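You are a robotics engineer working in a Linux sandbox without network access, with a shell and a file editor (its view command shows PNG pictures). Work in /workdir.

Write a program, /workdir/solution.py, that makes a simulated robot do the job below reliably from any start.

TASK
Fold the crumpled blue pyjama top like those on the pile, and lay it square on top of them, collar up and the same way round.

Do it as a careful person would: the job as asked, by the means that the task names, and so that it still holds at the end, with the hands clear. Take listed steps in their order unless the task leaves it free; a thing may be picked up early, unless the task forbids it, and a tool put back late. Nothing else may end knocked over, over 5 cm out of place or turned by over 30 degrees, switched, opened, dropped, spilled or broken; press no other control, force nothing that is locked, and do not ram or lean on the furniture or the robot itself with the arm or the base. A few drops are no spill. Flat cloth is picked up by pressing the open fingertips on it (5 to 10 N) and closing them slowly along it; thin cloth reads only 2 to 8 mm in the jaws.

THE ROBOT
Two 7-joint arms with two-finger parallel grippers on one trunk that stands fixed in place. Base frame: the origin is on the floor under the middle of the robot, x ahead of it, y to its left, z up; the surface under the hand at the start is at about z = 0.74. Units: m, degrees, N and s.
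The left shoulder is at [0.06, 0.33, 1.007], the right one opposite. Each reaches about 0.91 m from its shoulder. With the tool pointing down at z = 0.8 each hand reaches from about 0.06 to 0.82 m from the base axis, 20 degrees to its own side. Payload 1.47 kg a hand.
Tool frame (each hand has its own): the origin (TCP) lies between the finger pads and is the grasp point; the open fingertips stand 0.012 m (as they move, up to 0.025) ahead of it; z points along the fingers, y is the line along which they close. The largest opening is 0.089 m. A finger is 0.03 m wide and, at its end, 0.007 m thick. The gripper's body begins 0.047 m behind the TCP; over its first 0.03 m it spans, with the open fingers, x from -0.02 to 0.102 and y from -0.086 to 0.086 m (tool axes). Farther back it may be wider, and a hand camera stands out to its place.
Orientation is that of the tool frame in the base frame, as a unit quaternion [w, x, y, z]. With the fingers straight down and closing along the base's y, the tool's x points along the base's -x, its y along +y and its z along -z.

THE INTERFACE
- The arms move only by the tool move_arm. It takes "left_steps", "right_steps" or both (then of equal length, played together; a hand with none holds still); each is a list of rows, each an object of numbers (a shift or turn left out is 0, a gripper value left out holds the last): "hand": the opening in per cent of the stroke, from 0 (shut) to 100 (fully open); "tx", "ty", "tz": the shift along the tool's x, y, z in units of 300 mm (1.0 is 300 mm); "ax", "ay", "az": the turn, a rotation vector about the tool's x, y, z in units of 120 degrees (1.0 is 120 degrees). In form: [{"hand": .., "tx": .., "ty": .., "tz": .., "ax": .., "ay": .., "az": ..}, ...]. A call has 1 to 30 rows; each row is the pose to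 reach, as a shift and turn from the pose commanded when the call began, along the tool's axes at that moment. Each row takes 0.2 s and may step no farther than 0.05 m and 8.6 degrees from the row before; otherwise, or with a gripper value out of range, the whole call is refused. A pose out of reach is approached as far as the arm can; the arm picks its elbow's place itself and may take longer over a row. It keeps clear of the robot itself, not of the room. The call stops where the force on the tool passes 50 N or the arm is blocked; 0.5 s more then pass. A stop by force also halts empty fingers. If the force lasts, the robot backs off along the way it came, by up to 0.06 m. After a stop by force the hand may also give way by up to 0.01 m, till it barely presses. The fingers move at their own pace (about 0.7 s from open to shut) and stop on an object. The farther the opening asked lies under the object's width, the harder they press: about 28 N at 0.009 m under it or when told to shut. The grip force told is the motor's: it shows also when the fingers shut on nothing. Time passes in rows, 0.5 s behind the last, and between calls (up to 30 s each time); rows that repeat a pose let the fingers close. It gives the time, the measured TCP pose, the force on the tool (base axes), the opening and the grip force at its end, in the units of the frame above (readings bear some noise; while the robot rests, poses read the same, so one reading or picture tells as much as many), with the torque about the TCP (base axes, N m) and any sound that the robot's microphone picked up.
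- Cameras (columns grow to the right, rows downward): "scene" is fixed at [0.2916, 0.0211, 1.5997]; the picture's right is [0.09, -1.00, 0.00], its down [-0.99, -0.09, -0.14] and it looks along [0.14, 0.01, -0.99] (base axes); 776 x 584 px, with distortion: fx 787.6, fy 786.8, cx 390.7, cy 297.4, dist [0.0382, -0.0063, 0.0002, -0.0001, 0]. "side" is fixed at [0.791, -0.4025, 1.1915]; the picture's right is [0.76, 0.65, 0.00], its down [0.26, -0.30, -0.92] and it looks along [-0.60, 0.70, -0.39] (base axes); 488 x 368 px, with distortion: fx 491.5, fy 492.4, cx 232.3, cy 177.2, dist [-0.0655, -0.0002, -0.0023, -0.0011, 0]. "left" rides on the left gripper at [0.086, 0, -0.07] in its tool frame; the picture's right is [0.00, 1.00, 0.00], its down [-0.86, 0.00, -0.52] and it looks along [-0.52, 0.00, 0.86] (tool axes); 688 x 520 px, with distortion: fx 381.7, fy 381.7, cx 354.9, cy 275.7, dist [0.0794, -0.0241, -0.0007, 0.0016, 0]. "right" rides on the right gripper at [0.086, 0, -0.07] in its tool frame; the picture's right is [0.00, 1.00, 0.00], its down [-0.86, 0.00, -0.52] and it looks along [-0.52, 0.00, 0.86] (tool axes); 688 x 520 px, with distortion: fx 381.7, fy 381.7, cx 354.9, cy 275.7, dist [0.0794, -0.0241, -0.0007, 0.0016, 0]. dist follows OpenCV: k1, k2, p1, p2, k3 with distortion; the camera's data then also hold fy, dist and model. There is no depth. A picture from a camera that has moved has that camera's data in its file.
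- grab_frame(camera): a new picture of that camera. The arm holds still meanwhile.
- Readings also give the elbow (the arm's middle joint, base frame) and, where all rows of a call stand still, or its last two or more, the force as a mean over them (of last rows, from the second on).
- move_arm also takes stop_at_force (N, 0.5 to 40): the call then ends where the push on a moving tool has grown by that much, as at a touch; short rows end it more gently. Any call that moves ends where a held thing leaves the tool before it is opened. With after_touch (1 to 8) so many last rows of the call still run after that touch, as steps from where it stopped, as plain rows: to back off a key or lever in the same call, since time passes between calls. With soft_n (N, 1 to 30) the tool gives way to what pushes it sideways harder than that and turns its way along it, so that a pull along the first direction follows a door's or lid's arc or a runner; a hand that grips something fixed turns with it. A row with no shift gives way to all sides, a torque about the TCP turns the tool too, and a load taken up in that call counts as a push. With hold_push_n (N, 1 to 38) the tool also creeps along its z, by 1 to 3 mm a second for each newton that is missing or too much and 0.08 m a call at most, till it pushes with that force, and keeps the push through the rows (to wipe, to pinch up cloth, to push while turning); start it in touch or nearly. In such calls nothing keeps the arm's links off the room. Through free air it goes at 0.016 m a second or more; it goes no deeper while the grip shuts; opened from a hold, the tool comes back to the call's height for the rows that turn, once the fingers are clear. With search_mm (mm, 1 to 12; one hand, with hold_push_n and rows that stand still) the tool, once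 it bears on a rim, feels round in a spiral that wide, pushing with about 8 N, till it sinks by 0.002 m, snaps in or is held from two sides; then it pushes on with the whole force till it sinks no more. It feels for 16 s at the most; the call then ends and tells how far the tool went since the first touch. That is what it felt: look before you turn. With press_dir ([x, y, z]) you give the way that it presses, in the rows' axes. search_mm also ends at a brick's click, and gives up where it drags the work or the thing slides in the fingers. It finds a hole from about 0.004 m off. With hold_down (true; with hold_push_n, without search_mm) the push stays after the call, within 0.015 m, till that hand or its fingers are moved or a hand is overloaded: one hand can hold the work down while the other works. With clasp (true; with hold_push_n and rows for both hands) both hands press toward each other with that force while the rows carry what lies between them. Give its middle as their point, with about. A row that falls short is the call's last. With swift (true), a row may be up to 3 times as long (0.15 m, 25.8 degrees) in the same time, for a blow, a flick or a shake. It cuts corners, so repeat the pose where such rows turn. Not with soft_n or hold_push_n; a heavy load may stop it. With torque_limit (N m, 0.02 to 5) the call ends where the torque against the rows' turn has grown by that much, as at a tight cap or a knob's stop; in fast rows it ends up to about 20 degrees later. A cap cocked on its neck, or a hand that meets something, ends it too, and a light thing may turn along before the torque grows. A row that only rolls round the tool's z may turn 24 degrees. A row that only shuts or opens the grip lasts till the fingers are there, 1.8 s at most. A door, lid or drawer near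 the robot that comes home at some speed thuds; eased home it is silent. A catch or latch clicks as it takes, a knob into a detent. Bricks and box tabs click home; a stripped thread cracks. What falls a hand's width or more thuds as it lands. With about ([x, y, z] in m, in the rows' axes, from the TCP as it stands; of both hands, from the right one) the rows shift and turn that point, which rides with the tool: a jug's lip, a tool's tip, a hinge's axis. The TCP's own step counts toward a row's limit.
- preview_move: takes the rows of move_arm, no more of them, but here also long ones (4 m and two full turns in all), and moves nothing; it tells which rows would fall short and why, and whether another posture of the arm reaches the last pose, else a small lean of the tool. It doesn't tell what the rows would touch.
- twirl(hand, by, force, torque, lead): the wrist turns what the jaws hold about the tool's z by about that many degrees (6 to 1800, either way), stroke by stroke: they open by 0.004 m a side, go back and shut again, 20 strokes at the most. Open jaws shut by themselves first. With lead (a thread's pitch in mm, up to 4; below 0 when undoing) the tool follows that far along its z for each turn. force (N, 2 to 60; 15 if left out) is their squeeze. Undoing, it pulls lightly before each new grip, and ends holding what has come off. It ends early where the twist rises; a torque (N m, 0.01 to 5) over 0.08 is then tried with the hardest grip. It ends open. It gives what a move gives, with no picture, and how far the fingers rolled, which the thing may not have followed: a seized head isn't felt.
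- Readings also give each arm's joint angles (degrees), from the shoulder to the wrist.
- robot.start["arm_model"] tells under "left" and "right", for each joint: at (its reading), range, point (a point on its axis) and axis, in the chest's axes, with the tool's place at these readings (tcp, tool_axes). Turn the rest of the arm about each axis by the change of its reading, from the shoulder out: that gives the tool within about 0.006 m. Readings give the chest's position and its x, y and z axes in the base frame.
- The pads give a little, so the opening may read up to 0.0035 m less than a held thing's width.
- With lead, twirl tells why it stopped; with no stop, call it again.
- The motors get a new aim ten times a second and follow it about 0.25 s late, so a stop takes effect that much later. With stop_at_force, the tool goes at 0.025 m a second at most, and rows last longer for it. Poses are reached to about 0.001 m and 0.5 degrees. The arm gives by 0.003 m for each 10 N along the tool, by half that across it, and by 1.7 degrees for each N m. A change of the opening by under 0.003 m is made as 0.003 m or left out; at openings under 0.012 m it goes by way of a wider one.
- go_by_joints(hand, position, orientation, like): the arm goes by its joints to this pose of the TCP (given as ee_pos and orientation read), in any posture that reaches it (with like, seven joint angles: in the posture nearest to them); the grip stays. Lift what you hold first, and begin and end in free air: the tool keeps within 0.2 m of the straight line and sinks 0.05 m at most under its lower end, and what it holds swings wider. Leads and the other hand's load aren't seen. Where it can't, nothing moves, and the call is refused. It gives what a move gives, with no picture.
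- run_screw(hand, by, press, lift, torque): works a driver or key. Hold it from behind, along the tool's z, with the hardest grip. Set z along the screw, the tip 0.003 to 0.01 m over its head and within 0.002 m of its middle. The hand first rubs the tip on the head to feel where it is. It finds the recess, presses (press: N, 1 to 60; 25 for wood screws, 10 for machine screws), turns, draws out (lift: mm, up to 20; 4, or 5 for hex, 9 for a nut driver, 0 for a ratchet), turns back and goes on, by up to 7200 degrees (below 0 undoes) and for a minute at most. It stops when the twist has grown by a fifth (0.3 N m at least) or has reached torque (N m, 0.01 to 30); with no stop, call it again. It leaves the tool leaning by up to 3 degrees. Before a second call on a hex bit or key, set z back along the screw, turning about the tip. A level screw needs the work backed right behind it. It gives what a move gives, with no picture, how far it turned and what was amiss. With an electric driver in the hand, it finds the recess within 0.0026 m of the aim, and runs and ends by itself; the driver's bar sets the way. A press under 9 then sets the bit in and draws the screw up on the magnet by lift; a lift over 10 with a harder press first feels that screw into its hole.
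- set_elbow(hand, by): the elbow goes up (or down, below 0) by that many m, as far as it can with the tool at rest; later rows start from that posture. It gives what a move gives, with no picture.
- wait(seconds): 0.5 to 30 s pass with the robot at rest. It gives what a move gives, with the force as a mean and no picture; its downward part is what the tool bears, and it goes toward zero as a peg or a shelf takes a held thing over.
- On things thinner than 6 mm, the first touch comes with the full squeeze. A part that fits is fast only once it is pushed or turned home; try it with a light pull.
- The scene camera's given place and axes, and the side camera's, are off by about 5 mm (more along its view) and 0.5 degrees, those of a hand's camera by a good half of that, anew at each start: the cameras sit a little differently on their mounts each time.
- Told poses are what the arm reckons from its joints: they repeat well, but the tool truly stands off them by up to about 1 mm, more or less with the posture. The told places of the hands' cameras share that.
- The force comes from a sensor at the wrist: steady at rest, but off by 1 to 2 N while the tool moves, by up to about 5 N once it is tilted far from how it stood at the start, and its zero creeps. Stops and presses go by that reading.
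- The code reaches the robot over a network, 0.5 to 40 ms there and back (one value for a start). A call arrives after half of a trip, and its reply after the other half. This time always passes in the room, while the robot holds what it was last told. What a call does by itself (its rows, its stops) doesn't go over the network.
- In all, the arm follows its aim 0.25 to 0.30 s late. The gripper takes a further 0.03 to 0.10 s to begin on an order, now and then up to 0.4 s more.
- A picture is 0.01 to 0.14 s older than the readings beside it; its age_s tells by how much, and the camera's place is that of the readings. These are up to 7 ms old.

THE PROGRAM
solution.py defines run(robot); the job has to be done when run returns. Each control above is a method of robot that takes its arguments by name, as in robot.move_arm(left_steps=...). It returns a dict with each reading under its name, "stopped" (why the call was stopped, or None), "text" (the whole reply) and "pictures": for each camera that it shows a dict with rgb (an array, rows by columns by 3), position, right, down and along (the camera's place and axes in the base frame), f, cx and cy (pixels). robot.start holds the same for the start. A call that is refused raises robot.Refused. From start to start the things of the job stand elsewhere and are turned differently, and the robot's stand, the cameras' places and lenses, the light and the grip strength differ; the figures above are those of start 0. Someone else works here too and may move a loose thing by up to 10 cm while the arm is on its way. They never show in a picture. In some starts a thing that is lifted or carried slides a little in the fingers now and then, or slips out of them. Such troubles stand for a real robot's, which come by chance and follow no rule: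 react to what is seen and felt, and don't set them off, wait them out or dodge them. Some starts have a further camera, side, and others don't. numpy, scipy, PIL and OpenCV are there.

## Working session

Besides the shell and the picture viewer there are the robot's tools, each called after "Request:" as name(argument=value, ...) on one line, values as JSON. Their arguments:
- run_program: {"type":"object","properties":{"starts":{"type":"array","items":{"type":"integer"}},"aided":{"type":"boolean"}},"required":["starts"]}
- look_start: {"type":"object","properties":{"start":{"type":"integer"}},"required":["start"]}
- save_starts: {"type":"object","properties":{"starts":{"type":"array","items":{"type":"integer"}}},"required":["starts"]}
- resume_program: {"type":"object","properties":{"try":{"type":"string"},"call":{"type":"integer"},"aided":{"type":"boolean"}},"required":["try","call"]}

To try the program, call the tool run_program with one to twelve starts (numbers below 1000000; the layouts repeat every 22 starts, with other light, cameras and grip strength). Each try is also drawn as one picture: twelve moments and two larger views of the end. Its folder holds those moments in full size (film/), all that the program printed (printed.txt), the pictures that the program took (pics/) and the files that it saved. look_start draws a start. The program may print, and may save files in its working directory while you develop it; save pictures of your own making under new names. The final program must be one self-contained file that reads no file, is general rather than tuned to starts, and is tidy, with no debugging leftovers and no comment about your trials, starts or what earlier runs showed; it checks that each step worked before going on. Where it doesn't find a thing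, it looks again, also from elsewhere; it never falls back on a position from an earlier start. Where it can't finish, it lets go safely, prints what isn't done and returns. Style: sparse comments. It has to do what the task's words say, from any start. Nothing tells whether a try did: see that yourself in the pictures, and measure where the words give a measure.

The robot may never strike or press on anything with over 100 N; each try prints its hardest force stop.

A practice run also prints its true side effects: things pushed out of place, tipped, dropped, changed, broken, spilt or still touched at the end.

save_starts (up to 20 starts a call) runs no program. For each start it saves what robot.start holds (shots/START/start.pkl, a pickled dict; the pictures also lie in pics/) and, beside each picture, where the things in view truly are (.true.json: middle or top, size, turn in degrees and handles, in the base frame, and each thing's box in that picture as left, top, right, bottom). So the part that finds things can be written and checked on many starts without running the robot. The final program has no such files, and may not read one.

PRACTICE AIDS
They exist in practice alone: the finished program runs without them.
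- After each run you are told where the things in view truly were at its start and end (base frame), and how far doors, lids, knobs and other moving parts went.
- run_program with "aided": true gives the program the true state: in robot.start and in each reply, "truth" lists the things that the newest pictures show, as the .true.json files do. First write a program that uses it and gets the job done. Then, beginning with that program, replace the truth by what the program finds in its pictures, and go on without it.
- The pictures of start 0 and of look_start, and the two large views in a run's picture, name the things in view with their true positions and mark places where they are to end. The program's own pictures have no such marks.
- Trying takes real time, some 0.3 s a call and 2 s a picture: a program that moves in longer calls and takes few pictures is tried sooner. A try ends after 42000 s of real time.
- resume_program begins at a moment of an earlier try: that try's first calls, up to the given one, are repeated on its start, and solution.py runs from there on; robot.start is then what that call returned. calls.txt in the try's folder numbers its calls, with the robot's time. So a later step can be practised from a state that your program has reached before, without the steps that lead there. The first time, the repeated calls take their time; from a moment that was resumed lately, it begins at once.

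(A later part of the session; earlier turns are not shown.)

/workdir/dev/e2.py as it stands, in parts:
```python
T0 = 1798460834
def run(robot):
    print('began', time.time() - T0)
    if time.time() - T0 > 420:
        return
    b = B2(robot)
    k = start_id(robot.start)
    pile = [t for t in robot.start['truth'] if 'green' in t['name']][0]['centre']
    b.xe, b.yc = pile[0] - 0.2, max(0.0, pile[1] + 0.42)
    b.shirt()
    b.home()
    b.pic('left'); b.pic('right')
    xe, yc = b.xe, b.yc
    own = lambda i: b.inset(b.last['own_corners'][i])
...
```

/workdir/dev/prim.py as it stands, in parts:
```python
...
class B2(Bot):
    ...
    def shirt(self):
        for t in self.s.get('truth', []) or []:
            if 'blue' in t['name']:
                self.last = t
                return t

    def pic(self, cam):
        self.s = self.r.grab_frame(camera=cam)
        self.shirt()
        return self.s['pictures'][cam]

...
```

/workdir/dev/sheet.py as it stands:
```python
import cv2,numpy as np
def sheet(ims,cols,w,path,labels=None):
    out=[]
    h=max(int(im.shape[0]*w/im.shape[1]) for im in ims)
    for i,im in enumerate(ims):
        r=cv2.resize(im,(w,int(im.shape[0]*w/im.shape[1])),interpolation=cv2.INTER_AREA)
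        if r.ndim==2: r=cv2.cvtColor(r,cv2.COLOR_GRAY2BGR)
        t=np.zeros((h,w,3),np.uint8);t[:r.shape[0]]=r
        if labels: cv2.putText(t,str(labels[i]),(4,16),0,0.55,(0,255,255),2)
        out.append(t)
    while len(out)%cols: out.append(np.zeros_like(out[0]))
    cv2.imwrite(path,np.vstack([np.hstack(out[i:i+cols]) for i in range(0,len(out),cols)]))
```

Request:
run_program(starts=[0,13,10,2,3,8,4,18,19,6,17,15], aided=true)

```text
start 0: the program crashed; ended at 7 s after 4 calls; force stops 0; side effects: none; picture: runs/004_start0/film.png
truly, at the start (base frame, m): blue pyjama top middle [0.495, 0.055, 0.766], its own corners (two of the hem, then the upper outer ends) [[0.513, 0.049, 0.741], [0.477, 0.105, 0.741], [0.453, 0.141, 0.745], [0.564, -0.016, 0.741]], the middle of its top edge [0.49, 0.17, 0.741], 24% lying open; folded green pyjama top middle [0.451, -0.315, 0.771], turned -89.0 degrees; folded yellow pyjama top middle [0.45, -0.323, 0.75], turned -91.0 degrees
truly, at the end (base frame, m): blue pyjama top middle [0.495, 0.055, 0.766], its own corners (two of the hem, then the upper outer ends) [[0.513, 0.049, 0.741], [0.477, 0.105, 0.741], [0.453, 0.141, 0.745], [0.564, -0.016, 0.741]], the middle of its top edge [0.49, 0.17, 0.741], 24% lying open
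began 132.64084267616272
[3.5s real 13] home left stop=None
     left [0.5311, 0.3053, 1.1999] F [0.2, 0.1, -1.5] gap 0.0888 q [3.0, -20.5, -0.1, 109.8, 0.2, 62.5, -0.1]
     right [0.4502, -0.109, 1.0499] F [0.0, 0.0, 0.1] gap 0.0888 q [29.8, -6.0, -0.2, 109.9, 0.0, 76.2, -150.4]
      own [[0.513, 0.049, 0.741], [0.477, 0.105, 0.741], [0.453, 0.141, 0.745], [0.564, -0.016, 0.741]] neck [0.49, 0.17, 0.741] open 0.24 top 0.813
[7.2s real 26] home right stop=None
     left [0.531, 0.3052, 1.1999] F [0.3, -0.1, -0.9] gap 0.0888 q [3.1, -20.5, -0.1, 109.8, 0.1, 62.5, -0.2]
     right [0.5311, -0.0952, 1.2003] F [-0.3, -0.3, -0.3] gap 0.0888 q [23.7, -9.9, 2.4, 99.8, 0.9, 62.2, -0.6]
      own [[0.513, 0.049, 0.741], [0.477, 0.105, 0.741], [0.453, 0.141, 0.745], [0.564, -0.016, 0.741]] neck [0.49, 0.17, 0.741] open 0.24 top 0.813
Traceback (most recent call last):
  File "solution.py", line 301, in run
    b.go(right=([0.4, -0.35, 1.1], tool(0, 20)))
    ~~~~^^^^^^^^^^^^^^^^^^^^^^^^^^^^^^^^^^^^^^^^
  File "solution.py", line 65, in go
    cur = {h: self.pose(h) for h in ways}
              ~~~~~~~~~^^^
  File "solution.py", line 36, in pose
    w, x, y, z = self.s[h + '_orientation']
                 ~~~~~~^^^^^^^^^^^^^^^^^^^^
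KeyError: 'right_orientation'

start 13: the program crashed; ended at 7 s after 4 calls; force stops 0; side effects: none; picture: runs/004_start13/film.png
truly, at the start (base frame, m): blue pyjama top middle [0.397, -0.038, 0.766], its own corners (two of the hem, then the upper outer ends) [[0.416, -0.036, 0.741], [0.362, 0.002, 0.741], [0.327, 0.026, 0.745], [0.488, -0.078, 0.741]], the middle of its top edge [0.35, 0.067, 0.741], 24% lying open; folded green pyjama top middle [0.401, -0.365, 0.771], turned -89.0 degrees; folded yellow pyjama top middle [0.4, -0.373, 0.75], turned -91.0 degrees
truly, at the end (base frame, m): blue pyjama top middle [0.397, -0.038, 0.766], its own corners (two of the hem, then the upper outer ends) [[0.416, -0.036, 0.741], [0.362, 0.002, 0.741], [0.327, 0.026, 0.745], [0.488, -0.078, 0.741]], the middle of its top edge [0.35, 0.067, 0.741], 24% lying open
began 131.2322587966919
[3.5s real 13] home left stop=None
     left [0.4811, 0.2557, 1.2] F [0.0, -0.5, -0.8] gap 0.0887 q [10.0, -28.7, 0.0, 116.2, 0.1, 64.4, -0.2]
     right [0.4269, -0.1786, 1.0052] F [-0.1, 0.0, -0.1] gap 0.0887 q [82.0, -26.1, -50.9, 125.5, -20.9, 72.8, -139.4]
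      own [[0.416, -0.036, 0.741], [0.362, 0.002, 0.741], [0.327, 0.026, 0.745], [0.488, -0.078, 0.741]] neck [0.35, 0.067, 0.741] open 0.24 top 0.813
[7.0s real 26] home right stop=None
     left [0.481, 0.2555, 1.2001] F [0.1, -0.2, -0.9] gap 0.0887 q [10.0, -28.7, -0.1, 116.2, 0.1, 64.4, -0.3]
     right [0.4817, -0.1447, 1.2005] F [0.0, 0.0, -0.4] gap 0.0887 q [22.6, -22.5, 0.9, 111.3, 0.2, 63.1, -0.1]
      own [[0.416, -0.036, 0.741], [0.362, 0.002, 0.741], [0.327, 0.026, 0.745], [0.488, -0.078, 0.741]] neck [0.35, 0.067, 0.741] open 0.24 top 0.813
Traceback (most recent call last):
  File "solution.py", line 320, in run
    b.go(left=([0.4, 0.4, 1.1], tool(0, 20)))
    ~~~~^^^^^^^^^^^^^^^^^^^^^^^^^^^^^^^^^^^^^
  File "solution.py", line 65, in go
    cur = {h: self.pose(h) for h in ways}
              ~~~~~~~~~^^^
  File "solution.py", line 36, in pose
    w, x, y, z = self.s[h + '_orientation']
                 ~~~~~~^^^^^^^^^^^^^^^^^^^^
KeyError: 'left_orientation'

start 10: the program crashed; ended at 7 s after 4 calls; force stops 0; side effects: none; picture: runs/004_start10/film.png
truly, at the start (base frame, m): blue pyjama top middle [0.413, -0.068, 0.766], its own corners (two of the hem, then the upper outer ends) [[0.43, -0.078, 0.741], [0.406, -0.015, 0.741], [0.391, 0.024, 0.745], [0.465, -0.153, 0.741]], the middle of its top edge [0.433, 0.045, 0.741], 24% lying open; folded green pyjama top middle [0.401, -0.365, 0.771], turned -89.0 degrees; folded yellow pyjama top middle [0.4, -0.373, 0.75], turned -91.0 degrees
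truly, at the end (base frame, m): blue pyjama top middle [0.413, -0.068, 0.766], its own corners (two of the hem, then the upper outer ends) [[0.43, -0.078, 0.741], [0.406, -0.015, 0.741], [0.391, 0.024, 0.745], [0.465, -0.153, 0.741]], the middle of its top edge [0.433, 0.045, 0.741], 24% lying open
began 50.85537028312683
[3.8s real 14] home left stop=None
     left [0.4815, 0.2548, 1.2] F [0.1, 0.4, 0.0] gap 0.0887 q [7.8, -28.4, 1.6, 115.8, 1.2, 64.8, -1.1]
     right [0.3685, -0.1323, 1.094] F [0.3, 0.1, 0.2] gap 0.0887 q [59.2, -23.2, -20.9, 117.1, -8.1, 84.8, -139.3]
      own [[0.43, -0.078, 0.741], [0.406, -0.015, 0.741], [0.391, 0.024, 0.745], [0.465, -0.153, 0.741]] neck [0.433, 0.045, 0.741] open 0.24 top 0.813
[7.3s real 28] home right stop=None
     left [0.4815, 0.2548, 1.2] F [0.2, 0.1, -0.2] gap 0.0887 q [7.8, -28.4, 1.6, 115.8, 1.2, 64.7, -1.1]
     right [0.4811, -0.1449, 1.1994] F [0.6, 0.1, 0.0] gap 0.0887 q [24.4, -22.5, -0.5, 111.3, -0.2, 63.3, 0.5]
      own [[0.43, -0.078, 0.741], [0.406, -0.015, 0.741], [0.391, 0.024, 0.745], [0.465, -0.153, 0.741]] neck [0.433, 0.045, 0.741] open 0.24 top 0.813
Traceback (most recent call last):
  File "solution.py", line 332, in run
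    b.pinch(dict(left=b.inset(b.last['neck'], 0.02), right=own(3)), tilt=15)
    ~~~~~~~^^^^^^^^^^^^^^^^^^^^^^^^^^^^^^^^^^^^^^^^^^^^^^^^^^^^^^^^^^^^^^^^^
  File "solution.py", line 225, in pinch
    self.go(**{h: [([p[0], p[1], 0.84], R[h], opening), ([p[0], p[1], 0.775], R[h], opening)] for h, p in pts.items()}, tag='over')
    ~~~~~~~^^^^^^^^^^^^^^^^^^^^^^^^^^^^^^^^^^^^^^^^^^^^^^^^^^^^^^^^^^^^^^^^^^^^^^^^^^^^^^^^^^^^^^^^^^^^^^^^^^^^^^^^^^^^^^^^^^^^^^^^
  File "solution.py", line 65, in go
    cur = {h: self.pose(h) for h in ways}
              ~~~~~~~~~^^^
  File "solution.py", line 36, in pose
    w, x, y, z = self.s[h + '_orientation']
                 ~~~~~~^^^^^^^^^^^^^^^^^^^^
KeyError: 'left_orientation'

start 2: the program crashed; ended at 7 s after 4 calls; force stops 0; side effects: none; picture: runs/004_start2/film.png
truly, at the start (base frame, m): blue pyjama top middle [0.524, -0.083, 0.766], its own corners (two of the hem, then the upper outer ends) [[0.542, -0.086, 0.741], [0.499, -0.035, 0.741], [0.472, -0.003, 0.745], [0.601, -0.144, 0.741]], the middle of its top edge [0.504, 0.03, 0.741], 24% lying open; folded green pyjama top middle [0.501, -0.365, 0.771], turned -89.0 degrees; folded yellow pyjama top middle [0.5, -0.373, 0.75], turned -91.0 degrees
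truly, at the end (base frame, m): blue pyjama top middle [0.524, -0.083, 0.766], its own corners (two of the hem, then the upper outer ends) [[0.542, -0.086, 0.741], [0.499, -0.035, 0.741], [0.472, -0.003, 0.745], [0.601, -0.144, 0.741]], the middle of its top edge [0.504, 0.03, 0.741], 24% lying open
began 50.517446517944336
[3.8s real 13] home left stop=None
     left [0.581, 0.2555, 1.1998] F [-0.5, 0.2, 0.1] gap 0.0888 q [10.8, -9.9, -2.4, 99.8, -0.3, 62.2, 0.2]
     right [0.4346, -0.1585, 1.0547] F [0.1, 0.0, 0.1] gap 0.0888 q [85.6, -22.8, -50.8, 115.6, -17.9, 79.7, -139.7]
      own [[0.542, -0.086, 0.741], [0.499, -0.035, 0.741], [0.472, -0.003, 0.745], [0.601, -0.144, 0.741]] neck [0.504, 0.03, 0.741] open 0.24 top 0.813
[7.3s real 25] home right stop=None
     left [0.5809, 0.2551, 1.1999] F [-0.2, 0.1, -0.1] gap 0.0888 q [10.8, -9.9, -2.4, 99.8, -0.3, 62.2, 0.1]
     right [0.5813, -0.1453, 1.2002] F [0.5, 0.4, 0.4] gap 0.0888 q [25.0, -4.9, -5.1, 94.7, -0.6, 62.1, 0.4]
      own [[0.542, -0.086, 0.741], [0.499, -0.035, 0.741], [0.472, -0.003, 0.745], [0.601, -0.144, 0.741]] neck [0.504, 0.03, 0.741] open 0.24 top 0.813
Traceback (most recent call last):
  File "solution.py", line 301, in run
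    b.go(right=([0.4, -0.35, 1.1], tool(0, 20)))
    ~~~~^^^^^^^^^^^^^^^^^^^^^^^^^^^^^^^^^^^^^^^^
  File "solution.py", line 65, in go
    cur = {h: self.pose(h) for h in ways}
              ~~~~~~~~~^^^
  File "solution.py", line 36, in pose
    w, x, y, z = self.s[h + '_orientation']
                 ~~~~~~^^^^^^^^^^^^^^^^^^^^
KeyError: 'right_orientation'

start 3: the program crashed; ended at 7 s after 4 calls; force stops 0; side effects: none; picture: runs/004_start3/film.png
truly, at the start (base frame, m): blue pyjama top middle [0.409, 0.034, 0.766], its own corners (two of the hem, then the upper outer ends) [[0.425, 0.024, 0.741], [0.403, 0.087, 0.741], [0.388, 0.126, 0.745], [0.46, -0.051, 0.741]], the middle of its top edge [0.43, 0.147, 0.741], 24% lying open; folded green pyjama top middle [0.401, -0.365, 0.771], turned -89.0 degrees; folded yellow pyjama top middle [0.4, -0.373, 0.75], turned -91.0 degrees
truly, at the end (base frame, m): blue pyjama top middle [0.409, 0.034, 0.766], its own corners (two of the hem, then the upper outer ends) [[0.425, 0.024, 0.741], [0.403, 0.087, 0.741], [0.388, 0.126, 0.745], [0.46, -0.051, 0.741]], the middle of its top edge [0.43, 0.147, 0.741], 24% lying open
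began 140.01516222953796
[3.6s real 13] home left stop=None
     left [0.4809, 0.2554, 1.1999] F [0.3, -0.8, -0.4] gap 0.0888 q [10.5, -28.4, -0.3, 115.8, -0.3, 64.8, 0.4]
     right [0.417, -0.2003, 1.0191] F [0.0, 0.0, 0.3] gap 0.0888 q [80.0, -31.6, -48.8, 126.4, -23.9, 76.8, -138.5]
      own [[0.425, 0.024, 0.741], [0.403, 0.087, 0.741], [0.388, 0.126, 0.745], [0.46, -0.051, 0.741]] neck [0.43, 0.147, 0.741] open 0.24 top 0.813
[7.0s real 26] home right stop=None
     left [0.4808, 0.2553, 1.1999] F [0.4, -0.8, 0.6] gap 0.0888 q [10.5, -28.4, -0.3, 115.8, -0.4, 64.8, 0.3]
     right [0.4811, -0.1452, 1.2005] F [-0.3, 0.1, 0.1] gap 0.0888 q [22.8, -22.6, 0.7, 111.3, 0.4, 63.2, 0.0]
      own [[0.425, 0.024, 0.741], [0.403, 0.087, 0.741], [0.388, 0.126, 0.745], [0.46, -0.051, 0.741]] neck [0.43, 0.147, 0.741] open 0.24 top 0.813
Traceback (most recent call last):
  File "solution.py", line 301, in run
    b.go(right=([0.4, -0.35, 1.1], tool(0, 20)))
    ~~~~^^^^^^^^^^^^^^^^^^^^^^^^^^^^^^^^^^^^^^^^
  File "solution.py", line 65, in go
    cur = {h: self.pose(h) for h in ways}
              ~~~~~~~~~^^^
  File "solution.py", line 36, in pose
    w, x, y, z = self.s[h + '_orientation']
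                 ~~~~~~^^^^^^^^^^^^^^^^^^^^
KeyError: 'right_orientation'

start 8: the program crashed; ended at 7 s after 4 calls; force stops 0; side effects: none; picture: runs/004_start8/film.png
truly, at the start (base frame, m): blue pyjama top middle [0.595, -0.043, 0.766], its own corners (two of the hem, then the upper outer ends) [[0.609, -0.056, 0.741], [0.601, 0.01, 0.741], [0.595, 0.052, 0.745], [0.626, -0.137, 0.741]], the middle of its top edge [0.641, 0.063, 0.741], 24% lying open; folded green pyjama top middle [0.501, -0.365, 0.771], turned -89.0 degrees; folded yellow pyjama top middle [0.5, -0.373, 0.75], turned -91.0 degrees
truly, at the end (base frame, m): blue pyjama top middle [0.595, -0.043, 0.766], its own corners (two of the hem, then the upper outer ends) [[0.609, -0.056, 0.741], [0.601, 0.01, 0.741], [0.595, 0.052, 0.745], [0.626, -0.137, 0.741]], the middle of its top edge [0.641, 0.063, 0.741], 24% lying open
began 49.07207703590393
[3.6s real 12] home left stop=None
     left [0.5809, 0.2551, 1.1997] F [0.0, -0.3, 0.2] gap 0.0889 q [9.4, -10.1, -1.2, 100.2, 0.0, 61.8, -0.1]
     right [0.3707, -0.1266, 1.0788] F [0.1, 0.1, -0.1] gap 0.0889 q [61.0, -22.8, -22.3, 119.1, -8.6, 82.2, -138.5]
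      own [[0.609, -0.056, 0.741], [0.601, 0.01, 0.741], [0.595, 0.052, 0.745], [0.626, -0.137, 0.741]] neck [0.641, 0.063, 0.741] open 0.24 top 0.813
[7.0s real 26] home right stop=None
     left [0.5806, 0.2549, 1.1998] F [0.5, -0.1, -0.2] gap 0.0889 q [9.4, -10.1, -1.2, 100.2, -0.1, 61.8, -0.1]
     right [0.5805, -0.1455, 1.2002] F [-0.2, 0.2, 0.4] gap 0.0889 q [26.0, -5.0, -6.1, 94.8, -0.7, 62.0, 0.6]
      own [[0.609, -0.056, 0.741], [0.601, 0.01, 0.741], [0.595, 0.052, 0.745], [0.626, -0.137, 0.741]] neck [0.641, 0.063, 0.741] open 0.24 top 0.813
Traceback (most recent call last):
  File "solution.py", line 320, in run
    b.go(left=([0.4, 0.4, 1.1], tool(0, 20)))
    ~~~~^^^^^^^^^^^^^^^^^^^^^^^^^^^^^^^^^^^^^
  File "solution.py", line 65, in go
    cur = {h: self.pose(h) for h in ways}
              ~~~~~~~~~^^^
  File "solution.py", line 36, in pose
    w, x, y, z = self.s[h + '_orientation']
                 ~~~~~~^^^^^^^^^^^^^^^^^^^^
KeyError: 'left_orientation'

start 4: the program crashed; ended at 7 s after 4 calls; force stops 0; side effects: none; picture: runs/004_start4/film.png
truly, at the start (base frame, m): blue pyjama top middle [0.522, 0.078, 0.766], its own corners (two of the hem, then the upper outer ends) [[0.539, 0.07, 0.741], [0.51, 0.13, 0.741], [0.492, 0.168, 0.745], [0.581, -0.001, 0.741]], the middle of its top edge [0.532, 0.193, 0.741], 24% lying open; folded green pyjama top middle [0.551, -0.315, 0.771], turned -89.0 degrees; folded yellow pyjama top middle [0.55, -0.323, 0.75], turned -91.0 degrees
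truly, at the end (base frame, m): blue pyjama top middle [0.522, 0.078, 0.766], its own corners (two of the hem, then the upper outer ends) [[0.539, 0.07, 0.741], [0.51, 0.13, 0.741], [0.492, 0.168, 0.745], [0.581, -0.001, 0.741]], the middle of its top edge [0.532, 0.193, 0.741], 24% lying open
began 133.67236304283142
[3.9s real 14] home left stop=None
     left [0.6311, 0.3054, 1.2005] F [-0.1, 0.0, 0.0] gap 0.0887 q [12.2, -1.1, -9.6, 90.4, -0.2, 62.6, 0.1]
     right [0.4288, -0.1746, 1.0075] F [0.0, 0.0, -0.1] gap 0.0887 q [82.3, -24.9, -51.0, 124.6, -20.1, 72.9, -139.7]
      own [[0.539, 0.07, 0.741], [0.51, 0.13, 0.741], [0.492, 0.168, 0.745], [0.581, -0.001, 0.741]] neck [0.532, 0.193, 0.741] open 0.24 top 0.813
[7.3s real 27] home right stop=None
     left [0.631, 0.305, 1.2003] F [-0.1, 0.1, 0.0] gap 0.0887 q [12.2, -1.1, -9.6, 90.5, -0.2, 62.6, 0.0]
     right [0.6313, -0.0943, 1.2004] F [0.3, 0.4, 0.3] gap 0.0887 q [27.2, 8.9, -5.4, 78.3, 0.9, 65.0, -0.5]
      own [[0.539, 0.07, 0.741], [0.51, 0.13, 0.741], [0.492, 0.168, 0.745], [0.581, -0.001, 0.741]] neck [0.532, 0.193, 0.741] open 0.24 top 0.813
Traceback (most recent call last):
  File "solution.py", line 301, in run
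    b.go(right=([0.4, -0.35, 1.1], tool(0, 20)))
    ~~~~^^^^^^^^^^^^^^^^^^^^^^^^^^^^^^^^^^^^^^^^
  File "solution.py", line 65, in go
    cur = {h: self.pose(h) for h in ways}
              ~~~~~~~~~^^^
  File "solution.py", line 36, in pose
    w, x, y, z = self.s[h + '_orientation']
                 ~~~~~~^^^^^^^^^^^^^^^^^^^^
KeyError: 'right_orientation'

start 18: the program crashed; ended at 7 s after 4 calls; force stops 0; side effects: none; picture: runs/004_start18/film.png
truly, at the start (base frame, m): blue pyjama top middle [0.564, 0.093, 0.766], its own corners (two of the hem, then the upper outer ends) [[0.583, 0.089, 0.741], [0.541, 0.141, 0.741], [0.515, 0.174, 0.745], [0.64, 0.029, 0.741]], the middle of its top edge [0.548, 0.207, 0.741], 24% lying open; folded green pyjama top middle [0.551, -0.315, 0.771], turned -89.0 degrees; folded yellow pyjama top middle [0.55, -0.323, 0.75], turned -91.0 degrees
truly, at the end (base frame, m): blue pyjama top middle [0.564, 0.093, 0.766], its own corners (two of the hem, then the upper outer ends) [[0.583, 0.089, 0.741], [0.541, 0.141, 0.741], [0.515, 0.174, 0.745], [0.64, 0.029, 0.741]], the middle of its top edge [0.548, 0.207, 0.741], 24% lying open
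began 50.50782895088196
[3.9s real 13] home left stop=None
     left [0.6313, 0.3053, 1.1995] F [-0.6, -0.6, 0.3] gap 0.0889 q [16.2, -0.8, -13.6, 90.0, -0.3, 63.1, 0.4]
     right [0.4294, -0.1734, 1.0213] F [0.0, 0.0, 0.1] gap 0.0889 q [82.3, -25.2, -50.2, 122.7, -19.8, 74.9, -139.7]
      own [[0.583, 0.089, 0.741], [0.541, 0.141, 0.741], [0.515, 0.174, 0.745], [0.64, 0.029, 0.741]] neck [0.548, 0.207, 0.741] open 0.24 top 0.813
[7.4s real 29] home right stop=None
     left [0.6311, 0.305, 1.1995] F [-0.9, -0.4, 0.3] gap 0.0889 q [16.2, -0.9, -13.5, 90.1, -0.3, 63.1, 0.3]
     right [0.6312, -0.0951, 1.1999] F [-0.2, 0.7, 0.4] gap 0.0889 q [23.7, 8.7, -1.4, 78.5, 0.1, 64.7, -0.1]
      own [[0.583, 0.089, 0.741], [0.541, 0.141, 0.741], [0.515, 0.174, 0.745], [0.64, 0.029, 0.741]] neck [0.548, 0.207, 0.741] open 0.24 top 0.813
Traceback (most recent call last):
  File "solution.py", line 320, in run
    b.go(left=([0.4, 0.4, 1.1], tool(0, 20)))
    ~~~~^^^^^^^^^^^^^^^^^^^^^^^^^^^^^^^^^^^^^
  File "solution.py", line 65, in go
    cur = {h: self.pose(h) for h in ways}
              ~~~~~~~~~^^^
  File "solution.py", line 36, in pose
    w, x, y, z = self.s[h + '_orientation']
                 ~~~~~~^^^^^^^^^^^^^^^^^^^^
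KeyError: 'left_orientation'

start 19: the program crashed; ended at 7 s after 4 calls; force stops 0; side effects: none; picture: runs/004_start19/film.png
truly, at the start (base frame, m): blue pyjama top middle [0.501, 0.11, 0.766], its own corners (two of the hem, then the upper outer ends) [[0.518, 0.101, 0.741], [0.494, 0.163, 0.741], [0.478, 0.202, 0.745], [0.554, 0.026, 0.741]], the middle of its top edge [0.52, 0.223, 0.741], 24% lying open; folded green pyjama top middle [0.501, -0.265, 0.771], turned -89.0 degrees; folded yellow pyjama top middle [0.5, -0.273, 0.75], turned -91.0 degrees
truly, at the end (base frame, m): blue pyjama top middle [0.501, 0.11, 0.766], its own corners (two of the hem, then the upper outer ends) [[0.518, 0.101, 0.741], [0.494, 0.163, 0.741], [0.478, 0.202, 0.745], [0.554, 0.026, 0.741]], the middle of its top edge [0.52, 0.223, 0.741], 24% lying open
began 133.61410093307495
[3.8s real 14] home left stop=None
     left [0.5809, 0.3544, 1.2] F [0.2, 0.0, -0.5] gap 0.0888 q [-1.4, -10.8, -1.1, 100.7, -0.4, 62.2, 0.2]
     right [0.3861, -0.0642, 1.0611] F [0.1, 0.0, 0.1] gap 0.0888 q [37.5, -11.5, 1.5, 113.7, 0.2, 77.6, -141.0]
      own [[0.518, 0.101, 0.741], [0.494, 0.163, 0.741], [0.478, 0.202, 0.745], [0.554, 0.026, 0.741]] neck [0.52, 0.223, 0.741] open 0.24 top 0.813
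[7.3s real 25] home right stop=None
     left [0.581, 0.3547, 1.1997] F [0.3, -0.2, -0.4] gap 0.0888 q [-1.4, -10.8, -1.2, 100.7, -0.3, 62.2, 0.2]
     right [0.581, -0.0451, 1.2003] F [-0.7, 0.1, 0.5] gap 0.0888 q [26.9, 3.7, 1.9, 84.7, -0.4, 63.8, 0.0]
      own [[0.518, 0.101, 0.741], [0.494, 0.163, 0.741], [0.478, 0.202, 0.745], [0.554, 0.026, 0.741]] neck [0.52, 0.223, 0.741] open 0.24 top 0.813
Traceback (most recent call last):
  File "solution.py", line 332, in run
    b.pinch(dict(left=b.inset(b.last['neck'], 0.02), right=own(3)), tilt=15)
    ~~~~~~~^^^^^^^^^^^^^^^^^^^^^^^^^^^^^^^^^^^^^^^^^^^^^^^^^^^^^^^^^^^^^^^^^
  File "solution.py", line 225, in pinch
    self.go(**{h: [([p[0], p[1], 0.84], R[h], opening), ([p[0], p[1], 0.775], R[h], opening)] for h, p in pts.items()}, tag='over')
    ~~~~~~~^^^^^^^^^^^^^^^^^^^^^^^^^^^^^^^^^^^^^^^^^^^^^^^^^^^^^^^^^^^^^^^^^^^^^^^^^^^^^^^^^^^^^^^^^^^^^^^^^^^^^^^^^^^^^^^^^^^^^^^^
  File "solution.py", line 65, in go
    cur = {h: self.pose(h) for h in ways}
              ~~~~~~~~~^^^
  File "solution.py", line 36, in pose
    w, x, y, z = self.s[h + '_orientation']
                 ~~~~~~^^^^^^^^^^^^^^^^^^^^
KeyError: 'left_orientation'

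start 6: the program crashed; ended at 7 s after 4 calls; force stops 0; side effects: none; picture: runs/004_start6/film.png
truly, at the start (base frame, m): blue pyjama top middle [0.539, -0.041, 0.766], its own corners (two of the hem, then the upper outer ends) [[0.553, -0.053, 0.741], [0.542, 0.013, 0.741], [0.535, 0.054, 0.745], [0.573, -0.133, 0.741]], the middle of its top edge [0.58, 0.066, 0.741], 24% lying open; folded green pyjama top middle [0.501, -0.365, 0.771], turned -89.0 degrees; folded yellow pyjama top middle [0.5, -0.373, 0.75], turned -91.0 degrees
truly, at the end (base frame, m): blue pyjama top middle [0.539, -0.041, 0.766], its own corners (two of the hem, then the upper outer ends) [[0.553, -0.053, 0.741], [0.542, 0.013, 0.741], [0.535, 0.054, 0.745], [0.573, -0.133, 0.741]], the middle of its top edge [0.58, 0.066, 0.741], 24% lying open
began 150.4724519252777
[3.8s real 14] home left stop=None
     left [0.5811, 0.2549, 1.1998] F [0.1, -0.2, -0.1] gap 0.0888 q [11.5, -9.9, -2.9, 99.8, -0.7, 62.2, 0.5]
     right [0.4371, -0.1528, 1.0503] F [-0.1, 0.0, -0.2] gap 0.0888 q [86.3, -21.7, -51.6, 115.6, -17.3, 78.6, -139.7]
      own [[0.553, -0.053, 0.741], [0.542, 0.013, 0.741], [0.535, 0.054, 0.745], [0.573, -0.133, 0.741]] neck [0.58, 0.066, 0.741] open 0.24 top 0.813
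[7.3s real 26] home right stop=None
     left [0.5809, 0.2549, 1.1997] F [0.0, -0.1, -0.1] gap 0.0888 q [11.5, -9.9, -2.9, 99.9, -0.7, 62.2, 0.4]
     right [0.5811, -0.145, 1.2001] F [0.0, 0.0, -0.2] gap 0.0888 q [22.2, -4.8, -2.5, 94.6, -0.4, 62.2, 0.4]
      own [[0.553, -0.053, 0.741], [0.542, 0.013, 0.741], [0.535, 0.054, 0.745], [0.573, -0.133, 0.741]] neck [0.58, 0.066, 0.741] open 0.24 top 0.813
Traceback (most recent call last):
  File "solution.py", line 301, in run
    b.go(right=([0.4, -0.35, 1.1], tool(0, 20)))
    ~~~~^^^^^^^^^^^^^^^^^^^^^^^^^^^^^^^^^^^^^^^^
  File "solution.py", line 65, in go
    cur = {h: self.pose(h) for h in ways}
              ~~~~~~~~~^^^
  File "solution.py", line 36, in pose
    w, x, y, z = self.s[h + '_orientation']
                 ~~~~~~^^^^^^^^^^^^^^^^^^^^
KeyError: 'right_orientation'

start 17: the program crashed; ended at 7 s after 4 calls; force stops 0; side effects: none; picture: runs/004_start17/film.png
truly, at the start (base frame, m): blue pyjama top middle [0.553, 0.079, 0.766], its own corners (two of the hem, then the upper outer ends) [[0.57, 0.073, 0.741], [0.535, 0.13, 0.741], [0.513, 0.165, 0.745], [0.62, 0.007, 0.741]], the middle of its top edge [0.55, 0.194, 0.741], 24% lying open; folded green pyjama top middle [0.551, -0.315, 0.771], turned -89.0 degrees; folded yellow pyjama top middle [0.55, -0.323, 0.75], turned -91.0 degrees
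truly, at the end (base frame, m): blue pyjama top middle [0.553, 0.079, 0.766], its own corners (two of the hem, then the upper outer ends) [[0.57, 0.073, 0.741], [0.535, 0.13, 0.741], [0.513, 0.165, 0.745], [0.62, 0.007, 0.741]], the middle of its top edge [0.55, 0.194, 0.741], 24% lying open
began 49.87792372703552
[3.8s real 13] home left stop=None
     left [0.6307, 0.3051, 1.2005] F [0.3, 0.0, 0.1] gap 0.0887 q [17.1, -1.0, -14.4, 90.2, -0.4, 63.0, 0.4]
     right [0.4348, -0.1597, 1.0611] F [0.0, 0.1, 0.1] gap 0.0887 q [85.4, -23.0, -50.5, 114.7, -17.8, 80.7, -139.7]
      own [[0.57, 0.073, 0.741], [0.535, 0.13, 0.741], [0.513, 0.165, 0.745], [0.62, 0.007, 0.741]] neck [0.55, 0.194, 0.741] open 0.24 top 0.813
[7.2s real 27] home right stop=None
     left [0.6305, 0.305, 1.2006] F [0.2, 0.2, 0.3] gap 0.0887 q [17.1, -1.1, -14.4, 90.2, -0.5, 62.9, 0.3]
     right [0.6307, -0.0948, 1.2008] F [-0.4, -0.1, -0.2] gap 0.0887 q [22.2, 8.5, 0.2, 78.7, 0.0, 64.6, -0.2]
      own [[0.57, 0.073, 0.741], [0.535, 0.13, 0.741], [0.513, 0.165, 0.745], [0.62, 0.007, 0.741]] neck [0.55, 0.194, 0.741] open 0.24 top 0.813
Traceback (most recent call last):
  File "solution.py", line 301, in run
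    b.go(right=([0.4, -0.35, 1.1], tool(0, 20)))
    ~~~~^^^^^^^^^^^^^^^^^^^^^^^^^^^^^^^^^^^^^^^^
  File "solution.py", line 65, in go
    cur = {h: self.pose(h) for h in ways}
              ~~~~~~~~~^^^
  File "solution.py", line 36, in pose
    w, x, y, z = self.s[h + '_orientation']
                 ~~~~~~^^^^^^^^^^^^^^^^^^^^
KeyError: 'right_orientation'

start 15: the program crashed; ended at 7 s after 4 calls; force stops 0; side effects: none; picture: runs/004_start15/film.png
truly, at the start (base frame, m): blue pyjama top middle [0.585, -0.021, 0.766], its own corners (two of the hem, then the upper outer ends) [[0.604, -0.025, 0.741], [0.563, 0.027, 0.741], [0.537, 0.06, 0.745], [0.66, -0.086, 0.741]], the middle of its top edge [0.571, 0.093, 0.741], 24% lying open; folded green pyjama top middle [0.551, -0.415, 0.771], turned -89.0 degrees; folded yellow pyjama top middle [0.55, -0.423, 0.75], turned -91.0 degrees
truly, at the end (base frame, m): blue pyjama top middle [0.585, -0.021, 0.766], its own corners (two of the hem, then the upper outer ends) [[0.604, -0.025, 0.741], [0.563, 0.027, 0.741], [0.537, 0.06, 0.745], [0.66, -0.086, 0.741]], the middle of its top edge [0.571, 0.093, 0.741], 24% lying open
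began 50.75900983810425
[3.8s real 13] home left stop=None
     left [0.6316, 0.205, 1.1997] F [-0.2, -0.3, -0.3] gap 0.0887 q [15.3, 1.6, -3.1, 87.5, 0.3, 62.8, -0.1]
     right [0.4154, -0.2039, 1.0259] F [-0.1, -0.1, -0.1] gap 0.0887 q [79.6, -32.4, -48.2, 125.8, -24.1, 78.3, -138.5]
      own [[0.604, -0.025, 0.741], [0.563, 0.027, 0.741], [0.537, 0.06, 0.745], [0.66, -0.086, 0.741]] neck [0.571, 0.093, 0.741] open 0.24 top 0.813
[7.2s real 28] home right stop=None
     left [0.6314, 0.2049, 1.1997] F [-0.2, 0.0, 0.1] gap 0.0887 q [15.3, 1.5, -3.1, 87.5, 0.3, 62.8, -0.2]
     right [0.6311, -0.1956, 1.1999] F [-0.4, 0.2, -0.4] gap 0.0887 q [21.6, 2.2, -8.6, 86.6, 0.5, 63.4, -0.1]
      own [[0.604, -0.025, 0.741], [0.563, 0.027, 0.741], [0.537, 0.06, 0.745], [0.66, -0.086, 0.741]] neck [0.571, 0.093, 0.741] open 0.24 top 0.813
Traceback (most recent call last):
  File "solution.py", line 320, in run
    b.go(left=([0.4, 0.4, 1.1], tool(0, 20)))
    ~~~~^^^^^^^^^^^^^^^^^^^^^^^^^^^^^^^^^^^^^
  File "solution.py", line 65, in go
    cur = {h: self.pose(h) for h in ways}
              ~~~~~~~~~^^^
  File "solution.py", line 36, in pose
    w, x, y, z = self.s[h + '_orientation']
                 ~~~~~~^^^^^^^^^^^^^^^^^^^^
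KeyError: 'left_orientation'
```

```bash
cd /workdir; python3 - <<'E'
s=open('dev/prim.py').read()
s=s.replace("""        self.s = self.r.grab_frame(camera=cam)
        self.shirt()
        return self.s['pictures'][cam]""","""        if cam not in self.r.start['pictures']:
            return
        self.s = {**self.s, **self.r.grab_frame(camera=cam)}
        self.shirt()
        return self.s['pictures'][cam]""")
s=s.replace("print(","note(")
s="""

def note(*a):
    with open('log.txt', 'a') as f:
        print(*a, file=f)

"""+s
open('dev/prim.py','w').write(s)
s=open('dev/e2.py').read()
s=s.replace("""    print('began', time.time() - T0)
    if time.time() - T0 > 420:
        return
""","")
open('dev/e2.py','w').write(s)
E
cat dev/base.py dev/kin.py dev/ids.py dev/prim.py dev/e2.py > solution.py; python3 -c "import solution"
```

```text
(no output)
```

Request:
run_program(starts=[0,13,10,2,3,8], aided=true)

```text
start 0: the program ran to its end; ended at 76 s after 51 calls; force stops 1, the hardest at 50 N; side effects: none; picture: runs/005_start0/film.png
truly, at the start (base frame, m): blue pyjama top middle [0.495, 0.055, 0.766], its own corners (two of the hem, then the upper outer ends) [[0.513, 0.049, 0.741], [0.477, 0.105, 0.741], [0.453, 0.141, 0.745], [0.564, -0.016, 0.741]], the middle of its top edge [0.49, 0.17, 0.741], 24% lying open; folded green pyjama top middle [0.451, -0.315, 0.771], turned -89.0 degrees; folded yellow pyjama top middle [0.45, -0.323, 0.75], turned -91.0 degrees
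truly, at the end (base frame, m): blue pyjama top middle [0.494, 0.411, 0.754], its own corners (two of the hem, then the upper outer ends) [[0.553, 0.472, 0.762], [0.683, 0.378, 0.753], [0.66, 0.405, 0.741], [0.31, 0.413, 0.757]], the middle of its top edge [0.472, 0.413, 0.742], 33% lying open

start 13: the program ran to its end; ended at 82 s after 47 calls; force stops 0; side effects: none; picture: runs/005_start13/film.png
truly, at the start (base frame, m): blue pyjama top middle [0.397, -0.038, 0.766], its own corners (two of the hem, then the upper outer ends) [[0.416, -0.036, 0.741], [0.362, 0.002, 0.741], [0.327, 0.026, 0.745], [0.488, -0.078, 0.741]], the middle of its top edge [0.35, 0.067, 0.741], 24% lying open; folded green pyjama top middle [0.401, -0.365, 0.771], turned -89.0 degrees; folded yellow pyjama top middle [0.4, -0.373, 0.75], turned -91.0 degrees
truly, at the end (base frame, m): blue pyjama top middle [0.331, 0.011, 0.747], its own corners (two of the hem, then the upper outer ends) [[0.482, -0.179, 0.742], [0.554, 0.13, 0.744], [0.248, 0.264, 0.749], [0.241, -0.159, 0.741]], the middle of its top edge [0.337, 0.032, 0.746], 67% lying open

start 10: the program ran to its end; ended at 84 s after 68 calls; force stops 0; side effects: none; picture: runs/005_start10/film.png
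truly, at the start (base frame, m): blue pyjama top middle [0.413, -0.068, 0.766], its own corners (two of the hem, then the upper outer ends) [[0.43, -0.078, 0.741], [0.406, -0.015, 0.741], [0.391, 0.024, 0.745], [0.465, -0.153, 0.741]], the middle of its top edge [0.433, 0.045, 0.741], 24% lying open; folded green pyjama top middle [0.401, -0.365, 0.771], turned -89.0 degrees; folded yellow pyjama top middle [0.4, -0.373, 0.75], turned -91.0 degrees
truly, at the end (base frame, m): blue pyjama top middle [0.353, -0.232, 0.757], its own corners (two of the hem, then the upper outer ends) [[0.372, -0.209, 0.771], [0.431, -0.151, 0.77], [0.541, -0.119, 0.745], [0.183, -0.253, 0.752]], the middle of its top edge [0.43, -0.23, 0.742], 33% lying open

start 2: the program ran to its end; ended at 81 s after 52 calls; force stops 0; side effects: none; picture: runs/005_start2/film.png
truly, at the start (base frame, m): blue pyjama top middle [0.524, -0.083, 0.766], its own corners (two of the hem, then the upper outer ends) [[0.542, -0.086, 0.741], [0.499, -0.035, 0.741], [0.472, -0.003, 0.745], [0.601, -0.144, 0.741]], the middle of its top edge [0.504, 0.03, 0.741], 24% lying open; folded green pyjama top middle [0.501, -0.365, 0.771], turned -89.0 degrees; folded yellow pyjama top middle [0.5, -0.373, 0.75], turned -91.0 degrees
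truly, at the end (base frame, m): blue pyjama top middle [0.448, 0.349, 0.762], its own corners (two of the hem, then the upper outer ends) [[0.529, 0.41, 0.742], [0.418, 0.43, 0.743], [0.572, 0.316, 0.756], [0.362, 0.365, 0.773]], the middle of its top edge [0.515, 0.398, 0.742], 23% lying open

start 3: the program ran to its end; ended at 69 s after 51 calls; force stops 1, the hardest at 50 N; side effects: none; picture: runs/005_start3/film.png
truly, at the start (base frame, m): blue pyjama top middle [0.409, 0.034, 0.766], its own corners (two of the hem, then the upper outer ends) [[0.425, 0.024, 0.741], [0.403, 0.087, 0.741], [0.388, 0.126, 0.745], [0.46, -0.051, 0.741]], the middle of its top edge [0.43, 0.147, 0.741], 24% lying open; folded green pyjama top middle [0.401, -0.365, 0.771], turned -89.0 degrees; folded yellow pyjama top middle [0.4, -0.373, 0.75], turned -91.0 degrees
truly, at the end (base frame, m): blue pyjama top middle [0.439, 0.347, 0.755], its own corners (two of the hem, then the upper outer ends) [[0.235, 0.309, 0.77], [0.231, 0.348, 0.768], [0.462, 0.366, 0.741], [0.575, 0.251, 0.748]], the middle of its top edge [0.625, 0.351, 0.742], 34% lying open

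start 8: the program ran to its end; ended at 91 s after 62 calls; force stops 1, the hardest at 68 N; side effects: none; picture: runs/005_start8/film.png
truly, at the start (base frame, m): blue pyjama top middle [0.595, -0.043, 0.766], its own corners (two of the hem, then the upper outer ends) [[0.609, -0.056, 0.741], [0.601, 0.01, 0.741], [0.595, 0.052, 0.745], [0.626, -0.137, 0.741]], the middle of its top edge [0.641, 0.063, 0.741], 24% lying open; folded green pyjama top middle [0.501, -0.365, 0.771], turned -89.0 degrees; folded yellow pyjama top middle [0.5, -0.373, 0.75], turned -91.0 degrees
truly, at the end (base frame, m): blue pyjama top middle [0.439, 0.021, 0.748], its own corners (two of the hem, then the upper outer ends) [[0.599, -0.164, 0.747], [0.655, 0.136, 0.747], [0.346, 0.264, 0.758], [0.378, -0.161, 0.748]], the middle of its top edge [0.431, 0.05, 0.746], 67% lying open
```

```bash
cd /workdir; ls runs/005_start0; cat > dev/brief.py <<'E'
import sys,re
for line in open(sys.argv[1]):
    line=line.rstrip()
    if line.startswith('['): print('\n'+line[:110],end='')
    elif line.strip().startswith(('left','right')):
        m=re.match(r'\s*(\w)\w+ (\[.*?\]) F (\[.*?\]) gap (\S+)',line)
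        p=eval(m[2]);print(f" |{m[1]} {p[0]:.3f},{p[1]:.3f},{p[2]:.3f} F{m[3].replace(' ','')} g{float(m[4])*1000:.1f}",end='')
print()
E
python3 dev/brief.py runs/005_start13/log.txt; python3 dev/brief.py runs/005_start0/log.txt | head -24
```

```text
calls.txt
film
film.png
log.txt
pics
printed.txt
solution.py

[3.5s real 9] home left stop=None |l 0.481,0.255,1.200 F[0.0,-0.3,-1.0] g88.7 |r 0.427,-0.179,1.005 F[0.0,-0.1,0.0] g88.7
[7.0s real 18] home right stop=None |l 0.481,0.255,1.200 F[0.0,-0.4,-1.0] g88.7 |r 0.481,-0.144,1.200 F[0.2,0.0,-0.4] g88.7
[8.9s real 26]  stop=None |l 0.399,0.401,1.100 F[-0.2,-0.5,-0.4] g88.7 |r 0.481,-0.145,1.200 F[0.0,0.1,-0.4] g88.7
[11.6s real 54] over stop=None |l 0.400,0.400,1.100 F[-0.1,-0.5,-0.5] g88.7 |r 0.475,-0.070,0.776 F[0.1,-0.3,1.3] g40.5
[20.0s real 402] pinch stop=None |l 0.400,0.400,1.100 F[-0.2,-0.6,-0.3] g88.7 |r 0.476,-0.069,0.770 F[-0.1,-0.4,5.8] g6.5
[25.0s real 545] lift stop=None |l 0.400,0.400,1.100 F[0.2,-0.2,-0.5] g88.7 |r 0.452,0.325,1.276 F[0.0,-0.3,-1.1] g6.1
[29.6s real 708] lay stop=None |l 0.400,0.400,1.100 F[0.0,-0.4,-0.4] g88.7 |r 0.450,-0.194,0.785 F[0.1,0.1,-0.2] g5.1
[31.1s real 750] look stop=None |l 0.481,0.254,1.199 F[0.0,-0.4,-1.0] g88.7 |r 0.450,-0.194,0.785 F[-0.1,0.1,-0.1] g5.1
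[33.9s real 839] over stop=None |l 0.409,0.180,0.775 F[0.4,0.0,0.4] g40.5 |r 0.450,-0.194,0.785 F[0.2,0.1,-0.2] g5.1
[41.9s real 1242] pinch stop=None |l 0.410,0.179,0.769 F[0.1,-1.4,5.7] g5.1 |r 0.450,-0.194,0.785 F[0.0,0.1,0.0] g5.1
[44.9s real 1409] lift2 stop=None |l 0.499,0.243,1.087 F[0.4,-0.8,-1.5] g4.8 |r 0.499,-0.134,1.089 F[0.4,0.5,-0.7] g5.1
[46.5s real 1453] stretch 0.401 stop=None |l 0.501,0.256,1.089 F[0.4,-1.4,-1.4] g4.8 |r 0.501,-0.144,1.091 F[0.4,1.0,-0.7] g5.1
[47.2s real 1474] stretch 0.426 stop=None |l 0.501,0.267,1.090 F[0.3,-3.2,-1.5] g5.1 |r 0.501,-0.157,1.090 F[0.4,2.7,-0.7] g5.1
[51.7s real 1606] lay2 stop=None |l 0.261,0.262,0.785 F[0.2,-1.7,0.2] g5.1 |r 0.262,-0.153,0.784 F[0.5,1.9,0.2] g5.1
[53.9s real 1644] release stop=None |l 0.262,0.262,0.875 F[-0.2,0.0,-0.2] g44.5 |r 0.261,-0.153,0.874 F[-0.2,-0.1,-0.1] g43.9
[57.1s real 1652] look stop=None |l 0.482,0.253,1.200 F[0.1,-0.8,-0.7] g88.7 |r 0.483,-0.144,1.198 F[0.1,0.3,-0.5] g88.7
[61.4s real 1676] over stop=None |l 0.272,0.243,0.775 F[0.4,-0.3,0.3] g39.4 |r 0.278,-0.155,0.775 F[0.1,0.0,0.6] g40.5
[69.3s real 1957] pinch stop=None |l 0.274,0.242,0.771 F[-0.5,-1.9,6.3] g5.4 |r 0.280,-0.152,0.771 F[-0.9,1.7,6.3] g7.5
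[72.5s real 2061] lift2 stop=None |l 0.500,0.252,1.209 F[0.1,-1.8,-1.1] g3.1 |r 0.501,-0.141,1.208 F[0.1,1.1,-0.6] g7.1
[73.3s real 2086] stretch 0.420 stop=None |l 0.500,0.265,1.209 F[0.1,-4.0,-1.4] g3.1 |r 0.501,-0.154,1.209 F[0.6,3.8,-0.7] g7.5
[78.1s real 2252] lay2 stop=None |l 0.260,0.258,0.786 F[0.2,-2.3,0.2] g3.1 |r 0.259,-0.149,0.786 F[0.6,1.8,0.0] g7.1
[79.9s real 2279] release stop=None |l 0.261,0.258,0.877 F[0.2,-0.4,0.5] g44.5 |r 0.260,-0.149,0.876 F[0.0,-0.3,0.1] g44.5
[82.4s real 2291] look stop=None |l 0.483,0.253,1.198 F[0.2,-0.6,-0.8] g88.7 |r 0.482,-0.143,1.199 F[0.3,0.5,-0.5] g88.7

[3.5s real 9] home left stop=None |l 0.531,0.305,1.200 F[0.2,0.1,-1.5] g88.8 |r 0.450,-0.109,1.050 F[0.0,0.0,0.1] g88.8
[7.2s real 18] home right stop=None |l 0.531,0.305,1.200 F[0.0,0.1,-1.1] g88.8 |r 0.531,-0.095,1.200 F[-0.3,-0.4,-0.2] g88.8
[10.0s real 28]  stop=None |l 0.531,0.305,1.200 F[0.4,0.4,-1.3] g88.8 |r 0.400,-0.350,1.100 F[-0.1,0.0,-0.2] g88.8
[12.7s real 55] over stop=None |l 0.491,0.150,0.775 F[0.4,0.4,1.0] g40.0 |r 0.401,-0.350,1.101 F[-0.1,-0.3,-0.3] g88.8
[20.9s real 378] pinch stop=None |l 0.492,0.150,0.770 F[-0.5,-0.5,5.9] g6.9 |r 0.400,-0.350,1.101 F[-0.2,-0.2,-0.3] g88.8
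[25.0s real 487] lift stop=None |l 0.769,0.102,1.177 F[-0.5,-0.2,-2.2] g6.4 |r 0.400,-0.349,1.100 F[-0.2,-0.3,-0.1] g88.8
[28.4s real 573] lay stop=None |l 0.311,0.105,0.784 F[0.7,-0.5,-0.5] g6.4 |r 0.400,-0.349,1.100 F[-0.1,-0.3,0.0] g88.8
[31.0s real 642] release stop=None |l 0.312,0.104,0.873 F[0.1,-0.2,-0.3] g44.4 |r 0.400,-0.349,1.100 F[-0.3,-0.2,-0.2] g88.8
[34.3s real 652] look stop=None |l 0.529,0.304,1.201 F[-0.3,-0.1,-1.4] g88.8 |r 0.531,-0.095,1.200 F[-0.6,-0.1,-0.4] g88.8
[37.3s real 680] over stop=None |l 0.495,0.135,0.775 F[0.2,-0.4,0.4] g39.6 |r 0.530,-0.096,1.200 F[-0.5,-0.3,-0.2] g88.8
[40.6s real 792] pinch stop=None |l 0.498,0.133,0.772 F[-0.3,-1.5,5.6] g4.8 |r 0.530,-0.096,1.200 F[-0.5,-0.2,-0.3] g88.8
[42.1s real 848] aside stop=None |l 0.498,0.292,0.797 F[0.0,-0.6,-0.8] g4.8 |r 0.530,-0.096,1.200 F[-0.3,-0.3,-0.3] g88.8
[45.5s real 1003] over stop=stopped in row 13 (left hand): the force on the tool passed its limit at 50 N (the |l 0.489,0.306,0.773 F[-3.7,2.1,0.9] g4.8 |r 0.483,0.230,0.808 F[2.1,-1.0,-1.0] g38.9
[48.5s real 1157] pinch stop=None |l 0.490,0.305,0.771 F[1.1,3.8,-4.0] g4.8 |r 0.485,0.231,0.806 F[-0.9,-4.5,5.2] g0.0
[52.3s real 1333] lift2 stop=None |l 0.550,0.212,1.211 F[-0.2,0.0,-2.3] g4.4 |r 0.550,0.000,1.210 F[-0.3,-0.5,-0.3] g0.0
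[53.2s real 1364] stretch 0.245 stop=None |l 0.551,0.228,1.209 F[0.3,-0.2,-2.0] g4.4 |r 0.551,-0.018,1.210 F[-0.3,-0.6,-0.4] g0.0
[54.0s real 1384] stretch 0.270 stop=None |l 0.551,0.239,1.210 F[0.0,-0.3,-2.0] g4.4 |r 0.551,-0.030,1.210 F[-0.1,-0.4,-0.4] g0.0
[54.9s real 1407] stretch 0.295 stop=None |l 0.552,0.253,1.210 F[0.0,-0.4,-2.1] g4.4 |r 0.551,-0.042,1.210 F[-0.3,-0.5,-0.4] g0.0
[55.6s real 1422] stretch 0.320 stop=None |l 0.551,0.265,1.210 F[-0.2,-0.1,-2.1] g4.4 |r 0.551,-0.054,1.210 F[-0.3,-0.5,-0.5] g0.0
[56.4s real 1437] stretch 0.345 stop=None |l 0.551,0.277,1.210 F[0.2,-0.4,-2.4] g4.4 |r 0.552,-0.069,1.210 F[-0.5,-0.4,-0.2] g0.0
[57.1s real 1453] stretch 0.370 stop=None |l 0.551,0.290,1.210 F[0.1,-0.2,-2.2] g4.4 |r 0.551,-0.079,1.210 F[-0.1,-0.3,-0.5] g0.0
[58.0s real 1472] stretch 0.395 stop=None |l 0.551,0.303,1.210 F[0.0,-0.3,-2.1] g4.4 |r 0.551,-0.092,1.211 F[-0.4,-0.4,-0.4] g0.0
[58.9s real 1493] stretch 0.420 stop=None |l 0.551,0.315,1.210 F[0.0,0.2,-2.2] g4.4 |r 0.550,-0.106,1.210 F[-0.2,-0.6,-0.4] g0.0
```

```bash
cd /workdir; cat > dev/show.py <<'E'
import sys,glob
sys.path.insert(0,'/workdir/dev')
from tools import *
# show.py run cams cols width [from to]
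run,cams,cols,w=sys.argv[1],sys.argv[2].split(','),int(sys.argv[3]),int(sys.argv[4])
fs=[f for r in run.split(',') for f in sorted(glob.glob(f'/workdir/runs/{r}/pics/*.png')) if f[:-4].split('_')[-1] in cams]
if len(sys.argv)>5:
    fs=[f for f in fs if int(sys.argv[5])<=int(os.path.basename(f)[:3])<=int(sys.argv[6])]
sheet([cv2.imread(f) for f in fs],cols,w,'/workdir/view/a.png',[f.split('/')[-3][4:]+' '+f.split('/')[-1][:-4] for f in fs])
print(len(fs))
E
python3 dev/show.py 005_start13 left,right,scene,side 6 330 1 999
```

```text
24
```

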